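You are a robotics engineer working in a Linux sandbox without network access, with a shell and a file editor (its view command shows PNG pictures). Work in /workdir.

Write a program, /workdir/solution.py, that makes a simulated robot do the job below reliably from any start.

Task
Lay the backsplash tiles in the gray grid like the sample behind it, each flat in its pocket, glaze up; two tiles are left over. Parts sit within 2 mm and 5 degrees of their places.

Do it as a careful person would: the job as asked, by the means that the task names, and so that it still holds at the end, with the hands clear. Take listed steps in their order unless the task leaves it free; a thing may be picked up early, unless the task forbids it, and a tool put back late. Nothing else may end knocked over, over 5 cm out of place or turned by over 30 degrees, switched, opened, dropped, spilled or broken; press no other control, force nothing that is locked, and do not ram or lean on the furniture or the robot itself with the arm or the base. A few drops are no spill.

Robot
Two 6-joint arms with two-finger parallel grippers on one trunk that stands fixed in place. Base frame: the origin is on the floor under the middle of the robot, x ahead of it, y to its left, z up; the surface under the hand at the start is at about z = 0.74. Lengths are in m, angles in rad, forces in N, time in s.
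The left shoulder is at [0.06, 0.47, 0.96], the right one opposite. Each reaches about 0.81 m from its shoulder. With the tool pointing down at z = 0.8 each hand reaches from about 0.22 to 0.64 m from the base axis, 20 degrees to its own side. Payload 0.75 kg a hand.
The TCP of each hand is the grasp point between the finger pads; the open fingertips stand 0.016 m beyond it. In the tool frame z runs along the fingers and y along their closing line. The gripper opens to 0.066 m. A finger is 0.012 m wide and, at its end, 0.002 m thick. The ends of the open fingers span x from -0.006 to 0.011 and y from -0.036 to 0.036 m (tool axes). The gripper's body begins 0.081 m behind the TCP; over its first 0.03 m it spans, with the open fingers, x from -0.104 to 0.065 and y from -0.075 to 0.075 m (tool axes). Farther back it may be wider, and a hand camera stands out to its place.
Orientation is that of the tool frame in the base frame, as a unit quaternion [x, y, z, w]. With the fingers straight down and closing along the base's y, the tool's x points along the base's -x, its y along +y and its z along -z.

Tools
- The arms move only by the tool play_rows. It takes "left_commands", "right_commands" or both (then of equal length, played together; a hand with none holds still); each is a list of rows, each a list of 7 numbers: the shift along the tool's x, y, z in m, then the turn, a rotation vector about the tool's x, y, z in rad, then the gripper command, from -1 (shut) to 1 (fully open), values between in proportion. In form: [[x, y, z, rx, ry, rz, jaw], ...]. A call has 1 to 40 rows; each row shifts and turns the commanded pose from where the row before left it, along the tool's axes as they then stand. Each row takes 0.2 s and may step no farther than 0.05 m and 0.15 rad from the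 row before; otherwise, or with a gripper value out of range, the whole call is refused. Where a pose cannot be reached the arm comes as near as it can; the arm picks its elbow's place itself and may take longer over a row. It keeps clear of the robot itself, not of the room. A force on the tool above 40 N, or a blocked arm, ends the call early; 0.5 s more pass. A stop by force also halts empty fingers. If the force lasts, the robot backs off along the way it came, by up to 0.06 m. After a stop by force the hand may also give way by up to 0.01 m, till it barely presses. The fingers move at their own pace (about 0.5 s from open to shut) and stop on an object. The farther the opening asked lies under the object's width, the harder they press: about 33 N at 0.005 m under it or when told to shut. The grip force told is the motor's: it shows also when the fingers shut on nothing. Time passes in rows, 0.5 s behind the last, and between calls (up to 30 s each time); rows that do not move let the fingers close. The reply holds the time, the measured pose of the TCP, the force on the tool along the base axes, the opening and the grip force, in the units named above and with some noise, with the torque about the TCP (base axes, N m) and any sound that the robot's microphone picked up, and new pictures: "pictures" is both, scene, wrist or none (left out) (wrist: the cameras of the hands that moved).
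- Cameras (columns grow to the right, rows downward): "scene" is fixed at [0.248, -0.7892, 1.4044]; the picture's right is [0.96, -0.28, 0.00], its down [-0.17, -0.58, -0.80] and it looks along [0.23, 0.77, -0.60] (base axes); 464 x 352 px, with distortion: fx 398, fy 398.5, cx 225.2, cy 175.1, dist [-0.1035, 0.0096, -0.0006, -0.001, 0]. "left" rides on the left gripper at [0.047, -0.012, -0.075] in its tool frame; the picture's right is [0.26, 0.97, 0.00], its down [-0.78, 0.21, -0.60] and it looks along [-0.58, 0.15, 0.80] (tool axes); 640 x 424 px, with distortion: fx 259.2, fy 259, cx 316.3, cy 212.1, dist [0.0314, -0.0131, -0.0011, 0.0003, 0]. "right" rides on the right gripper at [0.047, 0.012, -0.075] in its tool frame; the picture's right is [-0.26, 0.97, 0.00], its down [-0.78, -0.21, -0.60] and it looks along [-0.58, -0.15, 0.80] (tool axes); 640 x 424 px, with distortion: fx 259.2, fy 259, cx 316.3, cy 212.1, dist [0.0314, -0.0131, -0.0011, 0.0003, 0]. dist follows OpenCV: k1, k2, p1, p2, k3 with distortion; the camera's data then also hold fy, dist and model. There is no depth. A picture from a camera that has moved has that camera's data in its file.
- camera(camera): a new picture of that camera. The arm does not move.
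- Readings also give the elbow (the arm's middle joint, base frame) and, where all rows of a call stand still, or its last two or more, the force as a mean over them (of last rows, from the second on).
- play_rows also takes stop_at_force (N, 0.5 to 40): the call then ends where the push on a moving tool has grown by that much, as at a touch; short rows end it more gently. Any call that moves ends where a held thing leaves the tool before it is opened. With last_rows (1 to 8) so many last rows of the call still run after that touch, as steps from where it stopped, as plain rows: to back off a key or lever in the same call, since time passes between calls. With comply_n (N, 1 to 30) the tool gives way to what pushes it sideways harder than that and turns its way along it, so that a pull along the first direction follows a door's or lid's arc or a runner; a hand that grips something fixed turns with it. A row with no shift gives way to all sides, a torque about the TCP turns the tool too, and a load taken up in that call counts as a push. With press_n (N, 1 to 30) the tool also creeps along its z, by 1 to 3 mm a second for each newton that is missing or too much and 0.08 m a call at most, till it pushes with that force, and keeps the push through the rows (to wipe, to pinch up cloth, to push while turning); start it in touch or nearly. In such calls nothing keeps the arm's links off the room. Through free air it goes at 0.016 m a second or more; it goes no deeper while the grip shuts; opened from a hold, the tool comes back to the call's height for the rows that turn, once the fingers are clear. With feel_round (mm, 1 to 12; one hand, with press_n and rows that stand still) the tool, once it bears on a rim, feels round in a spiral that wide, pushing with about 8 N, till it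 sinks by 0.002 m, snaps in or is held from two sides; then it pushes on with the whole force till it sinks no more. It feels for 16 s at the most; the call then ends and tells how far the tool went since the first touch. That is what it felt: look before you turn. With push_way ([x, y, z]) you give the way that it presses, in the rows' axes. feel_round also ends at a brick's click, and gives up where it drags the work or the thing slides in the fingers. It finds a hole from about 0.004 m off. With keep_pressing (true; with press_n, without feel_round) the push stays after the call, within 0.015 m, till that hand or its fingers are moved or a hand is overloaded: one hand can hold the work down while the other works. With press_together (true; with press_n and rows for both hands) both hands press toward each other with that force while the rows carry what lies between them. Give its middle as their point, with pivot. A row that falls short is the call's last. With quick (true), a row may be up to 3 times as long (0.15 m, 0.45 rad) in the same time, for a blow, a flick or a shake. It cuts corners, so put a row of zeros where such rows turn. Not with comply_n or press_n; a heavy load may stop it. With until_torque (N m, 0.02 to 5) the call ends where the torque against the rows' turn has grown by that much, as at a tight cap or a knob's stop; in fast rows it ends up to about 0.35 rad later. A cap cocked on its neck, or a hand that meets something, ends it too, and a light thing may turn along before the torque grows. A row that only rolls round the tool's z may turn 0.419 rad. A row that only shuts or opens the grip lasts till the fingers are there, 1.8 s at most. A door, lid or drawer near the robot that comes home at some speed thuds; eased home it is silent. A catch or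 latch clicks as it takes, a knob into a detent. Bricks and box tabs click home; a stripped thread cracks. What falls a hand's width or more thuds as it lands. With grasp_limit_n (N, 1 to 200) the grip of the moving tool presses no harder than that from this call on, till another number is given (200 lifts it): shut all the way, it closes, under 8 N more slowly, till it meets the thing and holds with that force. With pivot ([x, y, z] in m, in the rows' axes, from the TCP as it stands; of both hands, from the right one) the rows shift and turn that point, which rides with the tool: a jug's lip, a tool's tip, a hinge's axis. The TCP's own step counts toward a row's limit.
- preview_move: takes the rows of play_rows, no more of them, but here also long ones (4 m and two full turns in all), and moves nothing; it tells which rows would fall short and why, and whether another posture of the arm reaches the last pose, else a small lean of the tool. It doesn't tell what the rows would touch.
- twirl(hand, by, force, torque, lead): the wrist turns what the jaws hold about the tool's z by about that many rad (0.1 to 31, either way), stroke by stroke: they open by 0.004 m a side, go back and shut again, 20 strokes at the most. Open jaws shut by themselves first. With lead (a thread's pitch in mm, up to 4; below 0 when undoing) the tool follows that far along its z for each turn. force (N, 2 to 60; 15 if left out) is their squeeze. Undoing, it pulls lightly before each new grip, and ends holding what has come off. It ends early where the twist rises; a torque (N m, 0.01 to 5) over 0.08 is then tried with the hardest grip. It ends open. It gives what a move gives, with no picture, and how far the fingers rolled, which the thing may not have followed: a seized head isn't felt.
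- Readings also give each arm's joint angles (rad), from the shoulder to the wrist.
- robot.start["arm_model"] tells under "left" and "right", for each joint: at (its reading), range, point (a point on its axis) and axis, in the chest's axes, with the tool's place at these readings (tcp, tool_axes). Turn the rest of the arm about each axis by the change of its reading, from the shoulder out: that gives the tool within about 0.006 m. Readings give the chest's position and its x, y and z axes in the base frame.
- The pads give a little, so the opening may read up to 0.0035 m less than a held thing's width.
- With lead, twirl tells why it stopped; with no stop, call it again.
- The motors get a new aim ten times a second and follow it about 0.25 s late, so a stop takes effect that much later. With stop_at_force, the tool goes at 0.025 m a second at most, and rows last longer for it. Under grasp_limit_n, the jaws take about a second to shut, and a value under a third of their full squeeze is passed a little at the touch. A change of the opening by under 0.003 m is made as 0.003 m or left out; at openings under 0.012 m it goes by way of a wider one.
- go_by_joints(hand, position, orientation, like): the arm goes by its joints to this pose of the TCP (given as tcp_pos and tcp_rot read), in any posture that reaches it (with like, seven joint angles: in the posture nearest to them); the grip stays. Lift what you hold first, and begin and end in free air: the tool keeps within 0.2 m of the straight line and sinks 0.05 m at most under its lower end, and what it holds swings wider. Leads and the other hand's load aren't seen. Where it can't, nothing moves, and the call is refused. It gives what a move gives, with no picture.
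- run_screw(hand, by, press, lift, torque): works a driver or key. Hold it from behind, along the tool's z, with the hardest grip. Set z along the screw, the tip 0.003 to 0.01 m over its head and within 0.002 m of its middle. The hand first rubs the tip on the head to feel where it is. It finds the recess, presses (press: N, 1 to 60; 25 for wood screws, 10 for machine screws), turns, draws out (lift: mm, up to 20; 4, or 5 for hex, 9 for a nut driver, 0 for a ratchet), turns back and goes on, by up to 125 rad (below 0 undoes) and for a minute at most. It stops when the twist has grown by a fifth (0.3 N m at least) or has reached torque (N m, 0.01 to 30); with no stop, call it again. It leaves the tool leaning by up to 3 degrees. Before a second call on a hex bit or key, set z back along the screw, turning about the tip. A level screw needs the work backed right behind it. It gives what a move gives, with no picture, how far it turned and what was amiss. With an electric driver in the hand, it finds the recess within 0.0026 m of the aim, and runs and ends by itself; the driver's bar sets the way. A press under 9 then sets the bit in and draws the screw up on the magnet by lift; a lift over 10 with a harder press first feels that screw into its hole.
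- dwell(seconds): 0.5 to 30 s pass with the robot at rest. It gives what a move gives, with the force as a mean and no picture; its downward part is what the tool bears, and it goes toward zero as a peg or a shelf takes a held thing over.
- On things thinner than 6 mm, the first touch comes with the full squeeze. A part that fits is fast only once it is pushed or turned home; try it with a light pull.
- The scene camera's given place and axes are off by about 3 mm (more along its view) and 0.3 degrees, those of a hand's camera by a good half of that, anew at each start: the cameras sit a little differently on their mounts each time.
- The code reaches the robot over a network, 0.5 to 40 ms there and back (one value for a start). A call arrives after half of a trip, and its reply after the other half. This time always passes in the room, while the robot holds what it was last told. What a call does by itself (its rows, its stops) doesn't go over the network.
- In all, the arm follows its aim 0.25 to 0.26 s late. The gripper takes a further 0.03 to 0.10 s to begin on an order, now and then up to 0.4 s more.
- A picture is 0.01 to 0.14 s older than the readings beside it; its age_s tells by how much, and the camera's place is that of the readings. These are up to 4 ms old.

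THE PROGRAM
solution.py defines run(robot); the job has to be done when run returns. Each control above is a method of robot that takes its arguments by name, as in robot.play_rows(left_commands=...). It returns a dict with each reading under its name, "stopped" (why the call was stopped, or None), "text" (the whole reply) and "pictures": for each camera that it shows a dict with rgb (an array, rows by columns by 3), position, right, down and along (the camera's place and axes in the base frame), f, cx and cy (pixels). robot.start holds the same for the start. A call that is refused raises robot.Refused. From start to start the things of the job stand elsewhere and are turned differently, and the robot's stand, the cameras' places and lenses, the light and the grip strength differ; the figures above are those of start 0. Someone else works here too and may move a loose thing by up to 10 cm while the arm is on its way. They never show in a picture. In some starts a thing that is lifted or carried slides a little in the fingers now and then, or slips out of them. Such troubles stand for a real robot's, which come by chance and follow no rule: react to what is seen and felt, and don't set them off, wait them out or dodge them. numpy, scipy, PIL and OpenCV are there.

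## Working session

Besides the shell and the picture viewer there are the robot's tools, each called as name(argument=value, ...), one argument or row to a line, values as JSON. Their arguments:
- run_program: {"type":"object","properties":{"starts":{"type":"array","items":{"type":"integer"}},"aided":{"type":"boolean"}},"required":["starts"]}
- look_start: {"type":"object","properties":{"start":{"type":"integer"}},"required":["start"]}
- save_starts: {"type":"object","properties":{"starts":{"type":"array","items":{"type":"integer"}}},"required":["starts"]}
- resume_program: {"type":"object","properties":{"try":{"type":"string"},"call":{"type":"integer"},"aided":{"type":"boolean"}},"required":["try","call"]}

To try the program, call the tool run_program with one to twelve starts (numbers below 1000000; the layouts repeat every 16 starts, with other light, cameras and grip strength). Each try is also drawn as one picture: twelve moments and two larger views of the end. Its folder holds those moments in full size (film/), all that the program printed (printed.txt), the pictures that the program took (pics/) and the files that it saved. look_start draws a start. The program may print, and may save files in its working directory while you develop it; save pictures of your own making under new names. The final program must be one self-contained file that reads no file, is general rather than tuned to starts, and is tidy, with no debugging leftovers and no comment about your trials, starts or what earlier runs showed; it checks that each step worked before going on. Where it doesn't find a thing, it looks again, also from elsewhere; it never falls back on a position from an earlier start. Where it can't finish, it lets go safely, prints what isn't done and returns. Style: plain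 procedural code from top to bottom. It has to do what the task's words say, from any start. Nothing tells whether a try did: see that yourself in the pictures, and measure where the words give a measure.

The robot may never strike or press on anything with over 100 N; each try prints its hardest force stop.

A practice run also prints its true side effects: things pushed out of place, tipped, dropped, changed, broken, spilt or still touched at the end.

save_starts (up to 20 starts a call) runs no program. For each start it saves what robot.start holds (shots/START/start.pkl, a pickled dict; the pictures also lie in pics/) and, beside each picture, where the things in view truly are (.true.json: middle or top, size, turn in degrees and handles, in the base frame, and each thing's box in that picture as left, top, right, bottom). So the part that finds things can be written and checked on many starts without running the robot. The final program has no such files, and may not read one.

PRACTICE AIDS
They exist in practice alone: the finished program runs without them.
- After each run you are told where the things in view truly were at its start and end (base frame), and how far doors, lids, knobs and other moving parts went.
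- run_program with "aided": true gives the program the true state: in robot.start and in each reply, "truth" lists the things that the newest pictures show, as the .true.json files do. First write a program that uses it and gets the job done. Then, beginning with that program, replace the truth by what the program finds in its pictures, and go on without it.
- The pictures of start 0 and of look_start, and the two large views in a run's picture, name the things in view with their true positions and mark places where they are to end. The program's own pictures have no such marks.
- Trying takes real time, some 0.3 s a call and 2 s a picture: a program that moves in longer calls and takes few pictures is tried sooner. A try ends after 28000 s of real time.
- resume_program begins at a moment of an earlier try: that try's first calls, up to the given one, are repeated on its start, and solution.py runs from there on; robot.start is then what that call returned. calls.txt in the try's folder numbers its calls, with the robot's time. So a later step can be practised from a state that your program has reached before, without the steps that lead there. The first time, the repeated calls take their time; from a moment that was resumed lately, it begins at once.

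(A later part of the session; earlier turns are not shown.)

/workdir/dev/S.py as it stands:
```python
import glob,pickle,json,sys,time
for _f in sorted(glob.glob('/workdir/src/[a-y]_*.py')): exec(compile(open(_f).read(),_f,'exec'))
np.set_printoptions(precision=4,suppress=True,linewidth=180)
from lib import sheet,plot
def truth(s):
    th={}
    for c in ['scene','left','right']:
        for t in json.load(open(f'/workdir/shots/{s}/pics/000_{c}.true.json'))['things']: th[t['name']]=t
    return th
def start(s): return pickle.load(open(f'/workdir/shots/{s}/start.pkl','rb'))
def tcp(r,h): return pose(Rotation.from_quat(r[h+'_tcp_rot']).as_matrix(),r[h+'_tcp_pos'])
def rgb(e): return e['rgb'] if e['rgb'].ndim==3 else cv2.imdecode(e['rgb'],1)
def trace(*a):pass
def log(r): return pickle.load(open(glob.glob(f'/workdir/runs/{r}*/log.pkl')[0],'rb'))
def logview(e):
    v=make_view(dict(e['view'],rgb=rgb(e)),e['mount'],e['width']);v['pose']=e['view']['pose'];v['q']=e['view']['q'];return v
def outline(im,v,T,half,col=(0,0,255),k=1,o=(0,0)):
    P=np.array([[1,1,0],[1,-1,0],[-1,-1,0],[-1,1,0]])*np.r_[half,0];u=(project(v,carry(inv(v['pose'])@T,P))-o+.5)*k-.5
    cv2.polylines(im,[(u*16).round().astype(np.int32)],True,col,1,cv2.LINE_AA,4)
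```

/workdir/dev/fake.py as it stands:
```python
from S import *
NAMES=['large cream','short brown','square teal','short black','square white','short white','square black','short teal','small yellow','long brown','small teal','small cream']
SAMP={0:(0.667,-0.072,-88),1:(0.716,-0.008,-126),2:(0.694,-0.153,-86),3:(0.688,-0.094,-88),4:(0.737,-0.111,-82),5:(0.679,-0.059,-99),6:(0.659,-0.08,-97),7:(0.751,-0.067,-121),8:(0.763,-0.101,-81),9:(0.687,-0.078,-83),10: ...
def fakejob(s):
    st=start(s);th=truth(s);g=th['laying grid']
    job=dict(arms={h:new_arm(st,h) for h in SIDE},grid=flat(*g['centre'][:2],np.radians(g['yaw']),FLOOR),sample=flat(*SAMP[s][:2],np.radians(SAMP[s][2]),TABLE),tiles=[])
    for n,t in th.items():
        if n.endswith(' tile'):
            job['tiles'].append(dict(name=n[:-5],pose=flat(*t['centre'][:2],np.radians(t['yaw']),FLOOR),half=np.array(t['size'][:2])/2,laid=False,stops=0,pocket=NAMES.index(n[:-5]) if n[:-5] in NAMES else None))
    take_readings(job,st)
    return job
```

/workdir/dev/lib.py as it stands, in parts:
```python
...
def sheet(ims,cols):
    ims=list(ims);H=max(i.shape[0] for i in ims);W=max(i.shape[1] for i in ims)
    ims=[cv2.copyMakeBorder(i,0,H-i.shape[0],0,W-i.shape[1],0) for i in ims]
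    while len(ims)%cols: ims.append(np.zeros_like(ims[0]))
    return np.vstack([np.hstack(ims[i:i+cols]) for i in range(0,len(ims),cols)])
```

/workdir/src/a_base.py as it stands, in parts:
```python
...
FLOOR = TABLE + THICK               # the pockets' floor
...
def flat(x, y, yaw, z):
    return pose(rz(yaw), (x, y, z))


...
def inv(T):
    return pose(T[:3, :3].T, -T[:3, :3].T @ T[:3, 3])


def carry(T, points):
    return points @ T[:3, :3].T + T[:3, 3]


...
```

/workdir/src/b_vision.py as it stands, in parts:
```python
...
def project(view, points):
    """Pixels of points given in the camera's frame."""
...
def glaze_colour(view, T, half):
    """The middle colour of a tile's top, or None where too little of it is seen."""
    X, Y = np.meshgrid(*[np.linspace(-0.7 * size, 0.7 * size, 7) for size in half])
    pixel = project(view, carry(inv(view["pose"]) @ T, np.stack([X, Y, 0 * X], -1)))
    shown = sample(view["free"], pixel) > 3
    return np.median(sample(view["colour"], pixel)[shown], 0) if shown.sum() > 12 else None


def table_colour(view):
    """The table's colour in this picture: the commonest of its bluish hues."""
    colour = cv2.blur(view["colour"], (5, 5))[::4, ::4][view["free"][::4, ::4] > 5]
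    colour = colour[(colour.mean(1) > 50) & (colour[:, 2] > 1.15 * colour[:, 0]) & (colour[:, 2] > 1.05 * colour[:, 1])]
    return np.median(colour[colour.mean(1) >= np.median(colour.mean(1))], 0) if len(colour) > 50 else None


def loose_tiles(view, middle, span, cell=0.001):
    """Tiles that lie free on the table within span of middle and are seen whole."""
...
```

```bash
cd /workdir; sed -n '229,545p' runs/012_start9/trace.txt | grep -v travel | cut -c1-170 | grep -v "^\[[0-9]* p[0-9]*\] grid [0-9]" | head -220; cat runs/012_start9/printed.txt | tail -30
```

```text
[442 p69] ===== square black tile ('right', array([0.03, 0.03]), (0.1), (0.2), True)
[446 p70] first True 0.89 [0.6 1.  0.7 0.8] [-1.5   0.84  1.19  0.08 -0.09 -3.11]
[448 p71] second 0.88 [0.8  0.95 0.9  0.65] [-1.25  0.81  1.06 -0.63  2.92 -1.66]
[450 p71] settled 1 [-0.29 -0.83 -1.02 -0.5  -6.61  2.25]
[453 p71] shut 0.0517 28.1 [ 0.01  0.22  0.42  1.71 -6.67  2.84]
[456 p72] held 0.97 [0.9 0.7 1.  0.6] [ -0.32  -0.07   0.39   2.38 -15.49   0.9 ]
[457 p72] settled 0 [-0.03 -0.12 -3.2  -5.55  3.43 -2.45]
[458 p73] held 0.81 [1.  0.3 1.  0.3] [  0.01  -0.28   0.48  -0.31 -24.68  -1.3 ]
[466 p73] ===== square black tile ('right', array([0.03, 0.03]), (0.1), (0.3), True)
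[469 p74] first False 0.83 [0.2 0.8 0.7 0.8] [  2.9    0.99  -0.32  -0.28   0.27 -10.3 ]
[471 p75] second 0.86 [0.6  0.95 0.8  0.65] [2.78 1.24 1.17 0.5  0.41 1.33]
[472 p75] settled 0 [-0.06 -0.64 -0.21 -0.09 -0.18 -2.11]
[475 p75] shut 0.0517 27.7 [-0.03 -0.12  0.38  3.87 -2.48 -3.88]
[478 p76] held 0.97 [1.  0.6 1.  0.7] [  0.73  -0.08   0.36   1.68 -21.34  -2.19]
[479 p76] settled 0 [-0.46  0.06 -1.21 -1.74  1.12  0.6 ]
[480 p77] held 0.94 [1.  0.5 1.  0.7] [  0.03  -0.1    0.14  -0.46 -10.24  -0.15]
[490 p77] unsettled [ 0.25 -0.4  -2.71 -4.53 12.61  1.09]
[490 p77] blocked [-0.87 -2.32 -9.71 -4.53 12.61  1.09] ('TRUE', array([-2.7,  2.5,  9. ]), (0.0), 1)
[492 p78] held 0.88 [1.  0.5 1.  0.5] [-0.04 -0.02  0.08  0.05 -6.94 -0.15]
[500 p78] ===== square black tile ('right', array([0.03, 0.03]), (0.1), (0.3), True)
[503 p79] first True 0.81 [0.3 0.8 0.6 0.8] [ 1.58  0.87 -0.56 -0.03 -0.08 -3.85]
[505 p80] second 0.82 [0.65 0.9  0.75 0.6 ] [1.23 0.98 1.24 0.   0.64 0.61]
[507 p80] settled 1 [-0.98 -0.27 -0.82 -2.05  4.28 -1.83]
[511 p80] shut 0.0517 28.0 [ 0.14  0.6   0.87  2.33  3.99 -2.96]
[514 p81] held 1.0 [1.  0.7 1.  0.7] [  0.47  -0.07  -0.05   0.87 -18.66   1.21]
[515 p81] settled 0 [-0.43  0.57 -1.64 -5.12  4.79 -0.25]
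[516 p82] held 0.97 [1.  0.6 1.  0.7] [ 0.05 -0.01  0.05 -0.37 -5.71 -0.37]
[526 p82] unsettled [ -0.36  -0.86  -1.   -10.96  11.71  -1.52]
[526 p82] blocked [ -1.23  -2.35  -8.   -10.96  11.71  -1.52] ('TRUE', array([-2.7,  2.5,  7. ]), (0.0), 1)
[528 p83] held 0.88 [1.  0.5 1.  0.5] [ -0.04  -0.17   0.25   0.12 -12.88  -1.17]
[533 p83] settled 5 [-0.22  0.13 -0.94  6.8  15.27  1.43]
[536 p83] blocked [-1.46 -2.05 -4.3   2.87 17.22 -1.7 ] ('TRUE', array([-2.9,  3.5,  4. ]), (0.0), 0)
[538 p84] held 0.91 [0.8 0.6 1.  0.7] [ 0.44  0.03  0.42 -0.99 -1.41 -0.4 ]
[546 p84] settled 8 [  0.43  -0.1   -0.33 -10.09  -3.51   1.26]
[549 p84] blocked [ -0.52  -1.74  -4.61 -10.23   2.41   0.14] ('TRUE', array([-2.4,  0.5,  4. ]), (0.0), 0)
[558 p84] ===== square black tile ('right', array([0.03, 0.03]), (0.1), (0.3), True)
[561 p85] first False 0.83 [0.2 0.8 0.7 0.8] [ 0.09  0.56 -0.78  0.17 -0.17 -1.49]
[563 p86] second 0.83 [0.55 0.9  0.75 0.7 ] [-0.    0.74  1.2  -0.73  2.47  1.45]
[567 p86] settled 3 [-0.82  0.02 -1.08  3.17 -2.13  3.33]
[570 p86] shut 0.0517 27.9 [ 0.35  0.44  2.69  5.37 -6.14  2.08]
[573 p87] held 0.94 [0.8 0.7 1.  0.6] [-0.38 -0.07  0.44  2.11  3.49  0.69]
[575 p87] settled 1 [ 0.13  0.76 -0.55  5.33 -2.8  -1.75]
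[576 p88] held 0.97 [1.  0.7 1.  0.6] [ 0.49 -0.02  0.34 -0.45 12.44  0.24]
[586 p88] unsettled [ -0.08   0.89   1.99  -5.74 -15.7   -0.46]
[586 p88] blocked [ -0.4    0.24  -5.01  -5.74 -15.7   -0.46] ('TRUE', array([-0.3, -0.2,  2. ]), (0.0), 0)
[588 p89] held 0.97 [1.  0.7 1.  0.6] [ -0.28  -0.33  -1.01  -2.09 -13.25  -2.18]
[597 p89] settled 9 [-0.21 -0.32  0.52  9.06  5.96  3.01]
[600 p89] blocked [-1.07 -2.04 -5.74  4.97  7.72  3.26] ('TRUE', array([-2.4,  0.5,  4. ]), (0.0), 1)
[602 p90] held 0.88 [1.  0.4 1.  0.5] [ -0.96   0.21  -0.93   0.77 -22.58  -0.65]
[612 p90] unsettled [ 0.69  0.48  0.31 -1.01 31.33 -0.48]
[613 p90] landed [ 0.84  0.67 -1.52  5.45 25.87 -1.62] ('TRUE', array([ 0.7,  0. , -0. ]), (0.0), 1)
[615 p90] released 0.0578 [ 0.26  0.41 -2.61  5.21 27.74 -0.05] ('TRUE', array([-0.3, -0.2, -0. ]), (0.0), 0)
[620 p92] seat 0.73 [0.4  0.65 0.6  0.95] [ 0.27  0.24  2.98 84.52  6.46 -4.78] [0.92 5.4  0.57 5.04] ('TRUE', array([-0.3, -0.2, -0. ]), (0.0), 0)
[620 p92] ===== square white tile ('left', array([0.03, 0.03]), (0.1), (0.1), False)
[627 p93] first False 1.0 [0.  0.7 1.  1. ] [0.98 2.61 3.03 0.15 0.13 0.61]
[629 p94] second 0.85 [0.5  0.85 0.5  1.  ] [1.56 2.66 2.74 1.42 1.58 1.4 ]
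[633 p94] settled 3 [-0.17  0.43 -1.    4.58  7.4   1.08]
[636 p94] shut 0.0517 27.6 [ 0.15 -0.13 -0.29 -1.46  7.21  0.88]
[644 p94] ===== square white tile ('right', array([0.03, 0.03]), (0.1), (0.0), True)
[652 p95] first False 1.0 [0.1 1.  1.  0.7] [-3.67 -1.19  1.78 -0.03  0.1   4.27]
[654 p96] second 0.67 [0.5  0.5  0.5  0.75] [-2.31 -1.65  0.89 -0.42  0.02 -2.64]
[657 p96] settled 2 [ 0.81 -0.65  0.06 -2.82  0.36 -1.01]
[660 p96] shut 0.0517 28.2 [ 1.39 -0.6   0.25 -2.22 -2.39 -0.69]
[663 p97] held 0.82 [0.9 0.5 1.  0.4] [ 0.54 -0.13  0.05 -2.1  39.43 -1.79]
[664 p97] settled 0 [-0.15 -0.84  0.29 -2.55 -0.5   0.1 ]
[665 p98] held 0.88 [0.9 0.4 1.  0.7] [ 0.05 -0.02  0.16  0.85 -4.84 -1.6 ]
[670 p98] settled 5 [ 0.36  0.45  0.09  4.22 -8.87  1.62]
[673 p98] blocked [  1.32  -1.54  -5.81   1.31 -11.79   1.98] ('TRUE', array([-4.3,  1.5,  4. ]), (0.0), 0)
[675 p99] held 0.94 [0.9 0.6 1.  0.7] [-0.26  0.   -0.17  0.81 10.95 -0.06]
[677 p99] settled 2 [  0.38  -0.2   -0.57   6.94 -15.27  -1.31]
[680 p99] blocked [  0.88  -1.67  -5.36   6.67 -15.26   0.58] ('TRUE', array([-3.3,  1.7,  4. ]), (0.0), 0)
[682 p100] held 0.97 [0.9 0.7 1.  0.7] [-0.03 -0.01 -0.03 -0.27  6.93  0.63]
[683 p100] settled 1 [  0.37   0.39  -0.73   1.72 -13.76   2.54]
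[686 p100] blocked [ 0.82 -0.75 -5.19  4.16 -7.81  1.38] ('TRUE', array([-3.1,  0.7,  3. ]), (0.0), 0)
[694 p100] ===== square white tile ('right', array([0.03, 0.03]), (0.1), (0.0), True)
[697 p101] first False 1.0 [0.  1.  1.  0.7] [-2.67  1.49  1.54  0.28  0.19  3.56]
[699 p102] second 0.63 [0.5 0.5 0.5 0.6] [-1.03  0.99  1.03  0.48 -0.66 -1.3 ]
[701 p102] settled 1 [ 0.35 -0.28 -0.03  0.15 -2.06  3.64]
[704 p102] shut 0.0517 27.5 [ 0.57 -1.62 -0.64 -5.34 -3.49  0.85]
[707 p103] held 0.88 [0.9 0.5 1.  0.6] [ 1.28 -0.08  0.18 -0.29 39.09  1.76]
[708 p103] settled 0 [ 0.12  0.2   0.42  1.45 -1.26  2.56]
[709 p104] held 0.82 [0.9 0.4 1.  0.5] [ 0.02  0.01  0.08  0.74 -2.29 -0.42]
[711 p104] settled 2 [-0.04 -0.06  0.24 -3.33 -9.91  1.12]
[714 p104] blocked [  0.96  -1.76  -5.56  -4.85 -11.35   1.38] ('TRUE', array([-3.3,  1.7,  4. ]), (0.0), 0)
[716 p105] held 0.94 [0.9 0.6 1.  0.7] [-0.29 -0.05 -0.04  0.05 13.88 -1.08]
[719 p105] settled 3 [  0.04  -0.27  -0.45  -7.18 -16.49  -2.43]
[722 p105] blocked [  0.87  -1.63  -5.22  -6.03 -12.15  -2.32] ('TRUE', array([-3.3,  1.7,  4. ]), (0.0), 0)
[724 p106] held 1.0 [1.  0.7 1.  0.7] [-0.11 -0.01 -0.11 -0.72  8.44  0.82]
[724 p106] settled 0 [ 0.35  0.38  0.16 -0.78 -8.01 -5.33]
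[727 p106] blocked [ 1.1  -0.36 -5.21  0.46 -3.66 -5.26] ('TRUE', array([-3.1,  0.7,  4. ]), (0.0), 0)
[736 p106] ===== square white tile ('right', array([0.03, 0.03]), (0.1), (0.0), True)
[739 p107] first False 1.0 [0.  1.  1.  0.7] [-1.48  0.87  1.84  0.11 -0.1   4.28]
[741 p108] second 0.62 [0.5  0.5  0.5  0.55] [-0.74  0.3   0.87 -0.08 -0.97 -0.35]
[743 p108] settled 1 [-0.01 -0.36 -0.81 -5.3  -3.24  4.44]
[747 p108] shut 0.0517 28.4 [ 0.62 -0.4  -0.32 -4.75 -6.    4.78]
[750 p109] held 0.85 [0.9 0.5 1.  0.4] [ 1.74 -0.11  0.24 -1.29 35.94  4.09]
[752 p109] settled 1 [ 0.45  0.19 -0.02 -3.82 -3.83  1.45]
[753 p110] held 0.82 [0.9 0.4 1.  0.4] [-0.    0.03  0.15  1.25 -6.45 -1.11]
[754 p110] settled 1 [ 0.1  -0.12 -0.43 -4.84  5.27 -2.24]
[757 p110] blocked [ 1.28 -2.24 -5.23 -5.01  5.18 -0.67] ('TRUE', array([-3.3,  1.7,  4. ]), (0.0), 0)
[759 p111] held 0.97 [0.9 0.7 1.  0.6] [-0.33 -0.01 -0.2  -0.32 29.51  0.31]
[765 p111] settled 6 [ -0.14  -0.02   0.06  -1.59 -19.18   3.47]
[768 p111] blocked [  0.24  -0.12  -4.01   0.93 -13.25   3.85] ('TRUE', array([-1., -0.,  3.]), (0.0), 0)
[770 p112] held 0.94 [0.9 0.6 1.  0.6] [ 0.06 -0.02  0.07 -0.04  5.02 -0.07]
[771 p112] settled 1 [ -0.08   0.35   0.27   4.76 -16.11  -4.89]
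[774 p112] blocked [  1.32  -1.09  -4.63   1.9  -18.93  -4.42] ('TRUE', array([-3.1,  0.7,  4. ]), (0.0), 0)
[783 p112] ===== short teal tile ('left', array([0.01, 0.03]), (1.0), (1.8), True)
[790 p113] first False 1.0 [0.9 1.  0.9 0. ] [-0.82  0.04  0.77  0.06 -0.    1.32]
[792 p114] second 0.97 [0.95 1.   0.9  0.43] [-0.74  0.01  0.71 -0.41 -0.07  1.14]
[798 p114] settled 5 [ 0.57  0.46 -0.6   0.73 -3.57  1.81]
[801 p114] shut 0.0515 28.4 [ 0.23 -1.73  2.37 -8.9  -2.17 -0.52]
[804 p115] held 0.77 [0.7  0.14 0.9  0.  ] [-0.44 -0.12  0.54  0.44  1.1   4.53]
[804 p115] held 1.0 [1.   0.14 1.   0.14] [ -0.07   0.05   0.73   0.86 169.9    3.67]
[812 p115] ===== short teal tile ('left', array([0.01, 0.03]), (1.1), (1.8), True)
[815 p116] first False 1.0 [0.9 1.  0.9 0. ] [ 0.65  1.16  0.74  0.28 -0.    7.49]
[817 p117] second 1.0 [0.95 1.   0.95 0.5 ] [0.74 1.24 1.28 0.32 0.25 9.09]
[820 p117] settled 2 [ 0.09 -0.05 -0.84 -2.18  8.03 -4.99]
[823 p117] shut 0.0515 28.3 [ 1.74  0.77 -1.33 -2.64  6.27 -9.28]
[826 p118] held 0.82 [0.7  0.14 0.9  0.14] [-1.63 -0.05  2.83 -0.14 -9.96  0.27]
[826 p118] held 0.95 [1.   0.14 0.9  0.14] [ -1.43  -0.08   3.35   0.63 102.54  -0.03]
[832 p118] ===== short teal tile ('left', array([0.01, 0.03]), (1.1), (1.8), True)
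[835 p119] first False 1.0 [0.8 1.  0.9 0. ] [-1.92 -0.81  1.    0.26  0.01 -6.73]
[837 p120] second 0.86 [0.7  1.   0.85 0.36] [-1.54 -0.69  1.42  1.38  0.43 -7.67]
[839 p120] settled 1 [ 0.33 -0.29 -0.09 -3.33 -2.28  1.48]
[842 p120] shut 0.0515 27.8 [ 0.36 -0.01  2.05 -0.12 -6.67  6.48]
[845 p121] held 0.87 [1. 0. 1. 0.] [-0.58  0.09 -1.02  1.17  8.14  2.  ]
[845 p121] held 0.91 [1.   0.   1.   0.14] [  -0.79    0.12   -1.55    1.23 -100.21    1.9 ]
[853 p121] ===== short teal tile ('left', array([0.01, 0.03]), (1.1), (1.8), True)
[856 p122] first False 0.96 [0.8  0.86 0.9  0.  ] [ 0.4   0.5   0.72  0.25 -0.03  0.7 ]
[858 p123] second 0.95 [0.85 0.93 0.95 0.43] [0.55 0.63 1.37 1.15 0.22 1.93]
[861 p123] settled 2 [-0.33 -0.42 -0.26 -2.07 -0.87  1.04]
[864 p123] shut 0.0515 27.8 [-0.44 -0.43  1.92 -3.44  0.52  0.69]
[867 p124] held 0.95 [1. 0. 1. 0.] [-1.76  0.08  1.93  0.87 -4.43  0.33]
[867 p124] held 1.0 [1.   0.   1.   0.14] [-1.62  0.14  0.99  1.12 70.51  0.18]
[873 p124] ===== small yellow tile ('left', array([0.01, 0.01]), (0.0), (0.0), False)
[876 p125] first True 1.0 [1. 1. 1. 1.] [ 0.09  1.57  4.07 -0.18 -0.06 -1.07]
[878 p126] second 0.52 [0.5  0.57 0.5  0.5 ] [ 0.09  1.58  4.23 -0.19 -0.18 -1.7 ]
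[878 p126] ===== small yellow tile ('left', array([0.01, 0.01]), (0.0), (0.0), False)
[881 p127] first True 1.0 [1. 1. 1. 1.] [-0.14  0.07  4.3  -0.38 -0.09  0.2 ]
[883 p128] second 0.55 [0.64 0.5  0.5  0.57] [-0.14  0.11  4.66 -0.53 -0.61 -0.68]
[883 p128] ===== small yellow tile ('left', array([0.01, 0.01]), (0.0), (0.0), False)
[886 p129] first True 1.0 [1. 1. 1. 1.] [ 0.43 -0.03  4.34 -0.23  0.01  0.13]
[888 p130] second 0.52 [0.5  0.5  0.5  0.57] [ 0.43 -0.01  4.48 -0.26 -0.04  0.33]
[888 p130] ===== small yellow tile ('left', array([0.01, 0.01]), (0.0), (0.0), False)
[891 p131] first True 1.0 [1. 1. 1. 1.] [-0.09  0.05  4.5  -0.27 -0.07 -0.11]
[893 p132] second 0.54 [0.5  0.57 0.5  0.57] [-0.09  0.07  4.64 -0.36 -0.2  -0.22]
[893 p132] ===== short white tile ('right', array([0.01, 0.03]), (0.4), (1.3), True)
[899 p133] first False 0.76 [1.  1.  0.2 1. ] [-0.3   0.1   3.05 -0.25 -0.38  0.68]
[901 p134] second 0.71 [0.5 1.  0.5 1. ] [-0.1   0.14  2.58  1.02 -0.33  0.62]
[902 p134] settled 0 [ 0.6  -0.1   0.44 -1.94  1.81  1.38]
[905 p134] shut 0.0515 27.7 [ 0.98 -0.8   0.58 -3.63  0.53 -1.36]
[908 p135] held 0.96 [0.9  0.29 1.   0.14] [-0.16 -0.09  0.15 -1.24 -4.34 -1.7 ]
[911 p135] settled 2 [  0.67  -0.09   0.57   3.5  -11.02   2.43]
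[912 p136] held 0.95 [1.   0.   1.   0.14] [ 0.42  0.12  1.53  0.41 21.06  0.47]
[912 p136] held 1.0 [1.   0.14 1.   0.14] [  0.66  -0.05   1.46  -0.09 135.09   0.15]
[920 p136] ===== short white tile ('right', array([0.01, 0.03]), (0.4), (1.3), True)
[923 p137] first False 0.74 [1.  1.  0.1 1. ] [ 0.24  0.2   3.51 -0.14 -0.57  1.94]
[925 p138] second 0.51 [0.5  0.5  0.5  0.57] [ 0.43 -0.27  2.85 -0.84 -0.59  0.88]
[925 p138] ===== short white tile ('right', array([0.01, 0.03]), (0.4), (1.3), True)
[928 p139] first False 0.74 [1.  1.  0.1 1. ] [ 0.43  0.01  3.35 -0.06 -0.55  1.51]
[930 p140] second 0.72 [0.55 1.   0.5  1.  ] [ 0.47  0.06  3.27 -0.51 -0.62  0.6 ]
[932 p140] settled 1 [ 0.26 -0.82  0.52 -6.3  -0.32 -7.39]
[934 p140] shut 0.0514 27.5 [-0.12 -1.35 -0.52 -7.41  2.01 -7.45]
[937 p141] held 0.87 [0.9  0.14 1.   0.  ] [ 0.28 -0.12 -0.23 -1.9   2.96 -2.93]
[937 p141] held 1.0 [1.   0.29 1.   0.14] [ 0.28 -0.13 -0.94 -1.83 36.57 -3.04]
[940 p141] settled 2 [ 0.18  0.83 -0.78 -2.2   1.61 -0.78]
[941 p142] held 0.91 [1.   0.   1.   0.14] [ 0.09  0.04  0.28  0.75 13.65 -0.41]
[941 p142] held 0.96 [1.   0.14 1.   0.14] [ -0.07   0.07  -0.17   0.88 -48.61  -0.69]
[949 p142] ===== short white tile ('right', array([0.01, 0.03]), (0.4), (1.3), True)
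[952 p143] first False 0.76 [1.  1.  0.2 1. ] [ 0.27 -0.04  3.43 -0.18 -0.61  1.03]
[954 p144] second 0.75 [0.6  1.   0.55 1.  ] [ 0.37 -0.02  3.12 -0.89 -0.55  0.24]
[955 p144] settled 0 [-0.7   0.7  -0.43  2.92  1.89  7.73]
[958 p144] shut 0.0514 28.2 [-1.38  0.69 -0.35  0.76  4.1  13.98]
[961 p145] held 1.0 [1.   0.29 1.   0.29] [-0.04 -0.05 -1.14 -1.41 -5.55  1.13]
[964 p145] settled 2 [ 0.84 -0.02  0.8   2.84 -9.38  0.93]
[965 p146] held 0.92 [1.   0.   1.   0.29] [ 0.34  0.23  1.13  1.25 18.43 -0.04]
[973 p146] settled 8 [ -0.39   0.28  -0.68   0.44 -25.38   5.52]
[976 p146] blocked [ -1.07   0.04  -4.13  -4.48 -34.16   2.4 ] ('TRUE', array([0.1, 0.3, 1. ]), (0.0), 4)
[978 p147] held 0.92 [1.   0.   1.   0.29] [-0.07 -0.11 -0.36 -0.38  2.72 -0.49]
[982 p147] settled 4 [ -0.08   0.39   0.28  -1.7  -13.1   -1.68]
[985 p147] blocked [ -1.64   0.5   -3.48  -4.42 -16.06  -2.42] ('TRUE', array([-0.9,  0.2,  1. ]), (0.0), 3)
[987 p148] held 0.92 [1.   0.   1.   0.29] [-0.02  0.03 -0.19  0.4   0.08  0.37]
[989 p148] settled 2 [-0.31 -0.17  0.83 -7.81 -6.22  1.93]
[992 p148] blocked [-1.31  0.54 -3.26 -7.72 -6.3   2.31] ('TRUE', array([-0.9,  0.2,  1. ]), (0.0), 2)
[1001 p148] ===== long brown tile ('right', array([0.04, 0.01]), (0.2), (0.1), True)
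[1004 p149] first False 0.61 [0.   0.69 0.   0.62] [ 0.   -0.72  3.31  0.22 -0.13  0.4 ]
[1004 p149] ===== long brown tile ('right', array([0.04, 0.01]), (0.2), (0.1), True)
[1007 p150] first False 0.54 [0.   0.62 0.   0.54] [ 0.   -0.71  3.6   0.23 -0.09  1.02]
[1007 p150] ===== long brown tile ('right', array([0.04, 0.01]), (0.2), (0.1), True)
[1010 p151] first False 0.54 [0.   0.62 0.   0.54] [ 0.   -0.88  3.34  0.21 -0.03  1.58]
[1010 p151] ===== long brown tile ('right', array([0.04, 0.01]), (0.2), (0.1), True)
[1013 p152] first False 0.54 [0.   0.62 0.   0.54] [ 0.   -0.81  3.2   0.2  -0.01  0.61]
[1013 p152] ===== small teal tile ('right', array([0.01, 0.01]), (0.0), (0.0), True)
[1016 p153] first False 0.93 [0.86 1.   0.86 1.  ] [ 1.35 -0.92  2.52  0.05 -0.05  2.17]
[1018 p154] second 0.5 [0.36 0.71 0.36 0.57] [ 1.5  -0.87  2.04  0.33  0.04  0.71]
[1018 p154] ===== small teal tile ('right', array([0.01, 0.01]), (0.0), (0.0), True)
[1021 p155] first False 0.93 [0.86 1.   1.   0.86] [ 2.12 -1.12  2.16  0.11  0.05  4.65]
[1023 p156] second 0.61 [0.86 0.71 0.36 0.5 ] [ 2.21 -1.09  1.64  0.43  0.86 -2.69]
[1032 p156] unsettled [-0.85  8.31 -7.65 14.34  9.41 -1.93]
[1032 p156] ===== small teal tile ('right', array([0.01, 0.01]), (0.0), (0.0), True)
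[1035 p157] first False 0.96 [0.43 1.   1.   0.71] [  4.14  -2.05   1.76   0.04  -0.04 -10.59]
[1037 p158] second 0.38 [0.21 0.43 0.36 0.36] [  4.28  -2.09   0.8   -0.04   0.53 -18.44]
[1037 p158] ===== small teal tile ('right', array([0.01, 0.01]), (0.0), (0.0), True)
[1040 p159] first False 0.91 [0.14 1.   1.   0.86] [ 5.03 -3.04  2.02 -0.02  0.01 -9.71]
[1042 p160] second 0.51 [0.57 0.5  0.43 0.36] [ 5.08 -3.04  1.93  0.13  0.44  0.22]
[1042 p160] ===== small cream tile ('left', array([0.01, 0.01]), (0.0), (0.0), False)
[1047 p161] first True 1.0 [1. 1. 1. 1.] [ 2.66 -0.86  5.22 -0.46 -0.05 -3.21]
[1049 p162] second 0.54 [1.   0.5  0.14 0.5 ] [ 2.52 -0.67  6.86  0.2  -0.9  -4.75]
[1049 p162] ===== small cream tile ('left', array([0.01, 0.01]), (0.0), (0.0), False)
[1052 p163] first True 1.0 [1. 1. 1. 1.] [ 0.34  0.09  5.21 -0.39 -0.04  0.62]
[1054 p164] second 0.52 [0.5  0.5  0.5  0.57] [ 0.35  0.12  5.38 -0.58 -0.1   1.21]
[1054 p164] ===== small cream tile ('left', array([0.01, 0.01]), (0.0), (0.0), False)
[1057 p165] first True 1.0 [1. 1. 1. 1.] [-0.07  0.05  5.02 -0.55 -0.07 -0.3 ]
[1059 p166] second 0.5 [0.5 0.5 0.5 0.5] [-0.07  0.09  5.35 -0.88 -0.39 -0.48]
[1059 p166] ===== small cream tile ('left', array([0.01, 0.01]), (0.0), (0.0), False)
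[1062 p167] first True 1.0 [1. 1. 1. 1.] [ 0.04 -0.04  5.16 -0.34 -0.02  1.34]
[1064 p168] second 0.54 [0.5  0.5  0.5  0.64] [ 0.04 -0.01  5.35 -0.51 -0.09  1.79]
None 15 12
calls 1066 pics 168 real 778 cpu 107
```

```bash
cd /workdir/dev; cat > t8.py <<'EOF'
from S import *
L=log('012');t0=time.time()
def tp(t): return flat(*t['centre'][:2],np.radians(t['yaw']),FLOOR)
tot=0
for i in range(2,21):
    e=L[i];v=logview(e);eye=v['pose'][:3,3]+.1*v['pose'][:3,2]
    out=[]
    for t in loose_tiles(v,eye,.3):
        c=min([x for x in L[21]['truth'].values() if x['name'].endswith('tile')],key=lambda x:np.linalg.norm(np.array(x['centre'][:2])-t['pose'][:2,3]))
        out.append(f"{c['name'][:-5]}{((t['pose'][:3,3]-tp(c)[:3,3])*1000).round(0).astype(int).tolist()}{'' if np.allclose(t['half']*2,c['size'][:2]) else 'SHAPE'}")
    tot+=len(out);print(i,e['hand'],out)
print(tot,time.time()-t0)
for t in L[21]['tiles']:print(t['pose'][:2,3],t['half']*2,t['pocket'],t['looks'])
EOF
python t8.py
```

```text
2 right ['large cream[4, 10, 3]']
3 right ['square black[8, 13, 2]', 'large cream[8, 10, 3]', 'long brown[10, 13, 1]', 'short black[10, 10, 1]']
4 right ['small yellow[0, 9, 0]', 'square teal[1, 11, 0]', 'square white[1, 12, 2]']
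5 right ['small white[-1, 15, 2]', 'short teal[0, 15, 1]', 'square white[-1, 13, 3]']
6 right ['small yellow[-1, 12, 0]', 'square brown[0, 15, 1]', 'square teal[0, 13, 1]']
7 right ['square black[6, 15, 2]', 'large cream[7, 13, 3]', 'small teal[7, 12, 0]', 'short white[8, 14, 3]']
8 right ['large cream[6, 12, 3]', 'short black[7, 12, 1]']
9 right ['small teal[8, 11, 0]', 'short black[8, 12, 4]', 'short white[9, 12, 3]']
10 left ['square brown[1, 13, 3]']
11 left ['square teal[1, 7, 3]', 'square white[0, 7, 6]']
12 left ['small cream[4, 10, 2]', 'short brown[4, 8, 0]', 'small white[5, 9, 2]', 'short teal[5, 8, 1]', 'small yellow[4, 5, 1]', 'square teal[5, 7, 1]', 'square white[2, 5, 7]']
13 left ['square teal[5, 7, 1]']
14 left ['square black[10, 9, 1]']
15 left []
16 left ['small cream[2, 9, 4]', 'short brown[1, 8, 0]', 'small white[3, 9, 4]', 'short teal[3, 8, 1]', 'small yellow[3, 7, 1]', 'square brown[4, 9, 1]']
17 left ['small cream[2, 7, 4]', 'short teal[4, 7, 1]', 'small yellow[5, 5, 3]', 'square teal[5, 6, 1]']
18 left ['short brown[1, 7, 0]', 'small cream[1, 9, 3]', 'short teal[2, 8, 1]', 'square teal[3, 7, 0]', 'square white[3, 11, 4]']
19 right []
20 left ['square brown[4, 10, 1]', 'square teal[3, 7, 0]', 'square white[4, 9, 7]']
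53 9.171431541442871
[ 0.4503 -0.2497] [0.081 0.053] 0 [-0.4168  0.0562  0.3121]
[ 0.5685 -0.238 ] [0.053 0.053] 6 [-0.3097 -0.032  -0.27  ]
[ 0.6475 -0.2883] [0.081 0.025] 9 [-0.885  -0.1031  0.0725]
[ 0.5729 -0.3481] [0.053 0.025] 3 [-0.3029 -0.0218 -0.2707]
[0.3762 0.2177] [0.025 0.025] 8 [-1.2072  0.6868  0.1697]
[0.4219 0.1316] [0.053 0.053] 2 [0.361  0.6696 0.0246]
[0.5152 0.1201] [0.053 0.053] 4 [-0.3705 -0.0019  0.2837]
[0.5865 0.2366] [0.025 0.025] None [-0.3684  0.0015  0.3049]
[0.5238 0.2194] [0.053 0.025] 7 [0.2989 0.5913 0.0465]
[0.6178 0.1498] [0.053 0.053] None [-0.9877 -0.1185  0.0064]
[ 0.4171 -0.3432] [0.025 0.025] 10 [0.1222 0.4221 0.1004]
[ 0.4923 -0.3781] [0.053 0.025] 5 [-0.3255  0.0101  0.3029]
[0.5822 0.2912] [0.025 0.025] 11 [-0.3673 -0.0025  0.2417]
[0.4268 0.2983] [0.053 0.025] 1 [-0.9602 -0.1187 -0.0032]
[0.4211 0.1318] [0.053 0.053] None [0.0224 0.3279 0.1166]
```

```bash
cd /workdir/dev; cat > t9.py <<'EOF'
from S import *
L=log('012');t0=time.time()
ims=[]
for i in list(range(2,22))+[28,37,93,113,125,161,162,163]:
    if i>=len(L):continue
    e=L[i];v=logview(e);eye=v['pose'][:3,3]+.1*v['pose'][:3,2]
    tb=table_colour(v)
    for t in loose_tiles(v,eye,.3):
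        c=min([x for x in L[21]['truth'].values() if x['name'].endswith('tile')],key=lambda x:np.linalg.norm(np.array(x['centre'][:2])-t['pose'][:2,3]))
        if 'cream' in c['name'] or 'white' in c['name']:
            col=glaze_colour(v,t['pose'],t['half']);d=t['pose'][:3,3]-v['pose'][:3,3]
            print(i,e['hand'],c['name'],col.round(),tb.round(),t['looks'].round(2),(d/np.linalg.norm(d)).round(2))
            u=project(v,carry(inv(v['pose']),t['pose'][:3,3])).astype(int)
            im=np.pad(rgb(e),((60,60),(60,60),(0,0)))[u[1]+20:u[1]+100,u[0]+20:u[0]+100,::-1]
            im=cv2.resize(im,None,fx=2,fy=2);cv2.putText(im,f"{i} {c['name'][:-5]}",(3,152),0,.45,(0,0,255));ims.append(im)
cv2.imwrite('m.png',sheet(ims,8))
EOF
python t9.py
```

```text
2 right large cream tile [167. 165. 156.] [ 76.  91. 110.] [-0.42  0.06  0.32] [-0.06 -0.53 -0.85]
3 right large cream tile [174. 173. 164.] [ 78.  94. 115.] [-0.41  0.06  0.32] [ 0.06 -0.68 -0.73]
4 right square white tile [180. 180. 181.] [ 85. 102. 124.] [-0.35  0.01  0.31] [ 0.02  0.58 -0.82]
5 right small white tile [179. 179. 180.] [ 85. 103. 127.] [-0.37  0.    0.3 ] [ 0.51  0.69 -0.51]
5 right square white tile [184. 184. 185.] [ 85. 103. 127.] [-0.37 -0.    0.32] [ 0.44  0.57 -0.69]
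7 right large cream tile [180. 177. 166.] [ 84. 100. 121.] [-0.42  0.06  0.3 ] [-0.4   0.02 -0.92]
7 right short white tile [180. 179. 180.] [ 84. 100. 121.] [-0.34  0.01  0.32] [-0.25 -0.4  -0.88]
8 right large cream tile [170. 167. 156.] [ 81.  98. 118.] [-0.43  0.05  0.29] [ 0.1  -0.18 -0.98]
9 right short white tile [178. 178. 179.] [ 91. 107. 127.] [-0.31  0.01  0.28] [-0.1  -0.06 -0.99]
11 left square white tile [255. 255. 255.] [125. 154. 189.] [-0.39 -0.01  0.28] [ 0.18  0.47 -0.86]
12 left small cream tile [255. 255. 255.] [134. 166. 203.] [-0.4  -0.01  0.24] [ 0.47  0.68 -0.56]
12 left small white tile [255. 255. 255.] [134. 166. 203.] [-0.4  -0.01  0.24] [ 0.53  0.6  -0.6 ]
12 left square white tile [255. 255. 255.] [134. 166. 203.] [-0.4  -0.01  0.24] [ 0.44  0.43 -0.79]
16 left small cream tile [255. 255. 255.] [130. 158. 191.] [-0.37 -0.    0.27] [ 0.07  0.12 -0.99]
16 left small white tile [255. 255. 255.] [130. 158. 191.] [-0.37 -0.    0.27] [ 0.1  -0.09 -0.99]
17 left small cream tile [255. 255. 255.] [147. 180. 218.] [-0.37 -0.    0.2 ] [ 0.48  0.27 -0.83]
18 left small cream tile [255. 255. 255.] [137. 166. 201.] [-0.37 -0.    0.24] [ 0.21 -0.24 -0.95]
18 left square white tile [255. 255. 255.] [137. 166. 201.] [-0.37 -0.    0.24] [-0.02 -0.65 -0.76]
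20 left square white tile [255. 255. 255.] [153. 187. 226.] [-0.37 -0.01  0.17] [-0.05  0.01 -1.  ]
93 left square white tile [255. 255. 255.] [132. 160. 195.] [-0.37  0.    0.26] [-0.33 -0.14 -0.93]
113 left small cream tile [242. 241. 224.] [114. 140. 171.] [-0.46  0.06  0.29] [ 0.47  0.49 -0.73]
161 left small white tile [255. 255. 255.] [126. 154. 190.] [-0.39  0.01  0.28] [ 0.06 -0.67 -0.74]
162 left small cream tile [255. 255. 254.] [138. 168. 206.] [-0.39  0.01  0.23] [ 0.08 -0.1  -0.99]
163 left small white tile [255. 255. 255.] [120. 147. 181.] [-0.39  0.01  0.31] [ 0.06 -0.67 -0.74]
```

View /workdir/dev/m.png

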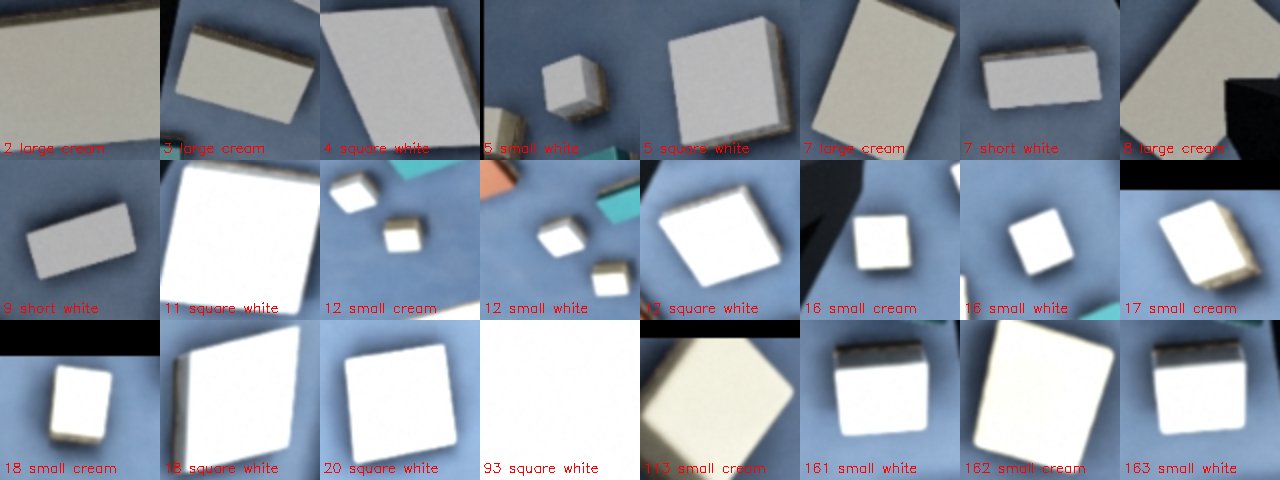

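```bash
cd /workdir/dev; cat t5.py | head -40; cat t6.py | head -40
```

```text
from fake import *
for s in range(16):
    job=fakejob(s);G=job['grid'];o=[]
    for d in (0,.02,.04,.06,.08):
        best=None
        for a in ([0] if d==0 else np.radians([135,160,180,200,225])):
            job['grid']=pose(p=(d*np.cos(a),d*np.sin(a),0))@G
            c=[min((w['cost'] for ws in pocket_holds(job,k).values() for w in ws),default=9) for k in (0,1,2,3,4,5,9,11)]
            if best is None or max(c)<best[0]:best=(round(max(c),1),round(np.degrees(a)))
        o.append(best)
        if best[0]<1:break
    job['grid']=G;r=[]
    for t in job['tiles']:
        if t['pocket'] is None:continue
        h=holds(job,t['pose'],t['half'],t)
        if not h:h=holds(job,t['pose'],t['half'],t,rough=True)
        b=min(((w['cost'],k) for k,ws in h.items() for w in ws),default=(99,None))
        if b[0]>.8:r.append((t['name'],round(b[0],1),b[1] and b[1][3:]))
    print(s,str(o).replace('np.float64',''),str(r).replace('np.float64',''),flush=True)
from fake import *
for s in (0,1,8,10,11,12,14):
    job=fakejob(s);t=[t for t in job['tiles'] if t['name']=='long brown'][0];boxes=obstacles(job,t);arm=job['arms']['right']
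    d=t['pose'][:2,3]-shoulder('right')[:2]
    print(s,t['pose'][:2,3],'r',np.hypot(*d).round(3),'axis vs radial',np.degrees(wrap(yaw_of(t['pose'])-np.arctan2(d[1],d[0]),np.pi)).round())
    for roll in (0,.1,.2,.3,.4):
      o=[]
      for skew in (0,.2,.4,.6,.8,1.0):
        best=[]
        for frame,size in quarter_turns(t['pose'],t['half']):
          for tilt in np.arange(0.05,.72,.05):
            for back in (-.45,0,.45):
              for a in(-1,1):
                for b in(-1,1):
                  g=grip_pose(size,tilt,back,a*skew,b*roll)
                  if can_stand(arm,boxes,frame@g,opening_for(size,skew)) is not None:best.append(tilt)
        o.append('%.2f'%min(best) if best else '  - ')
      print('   roll',roll,*o)
```

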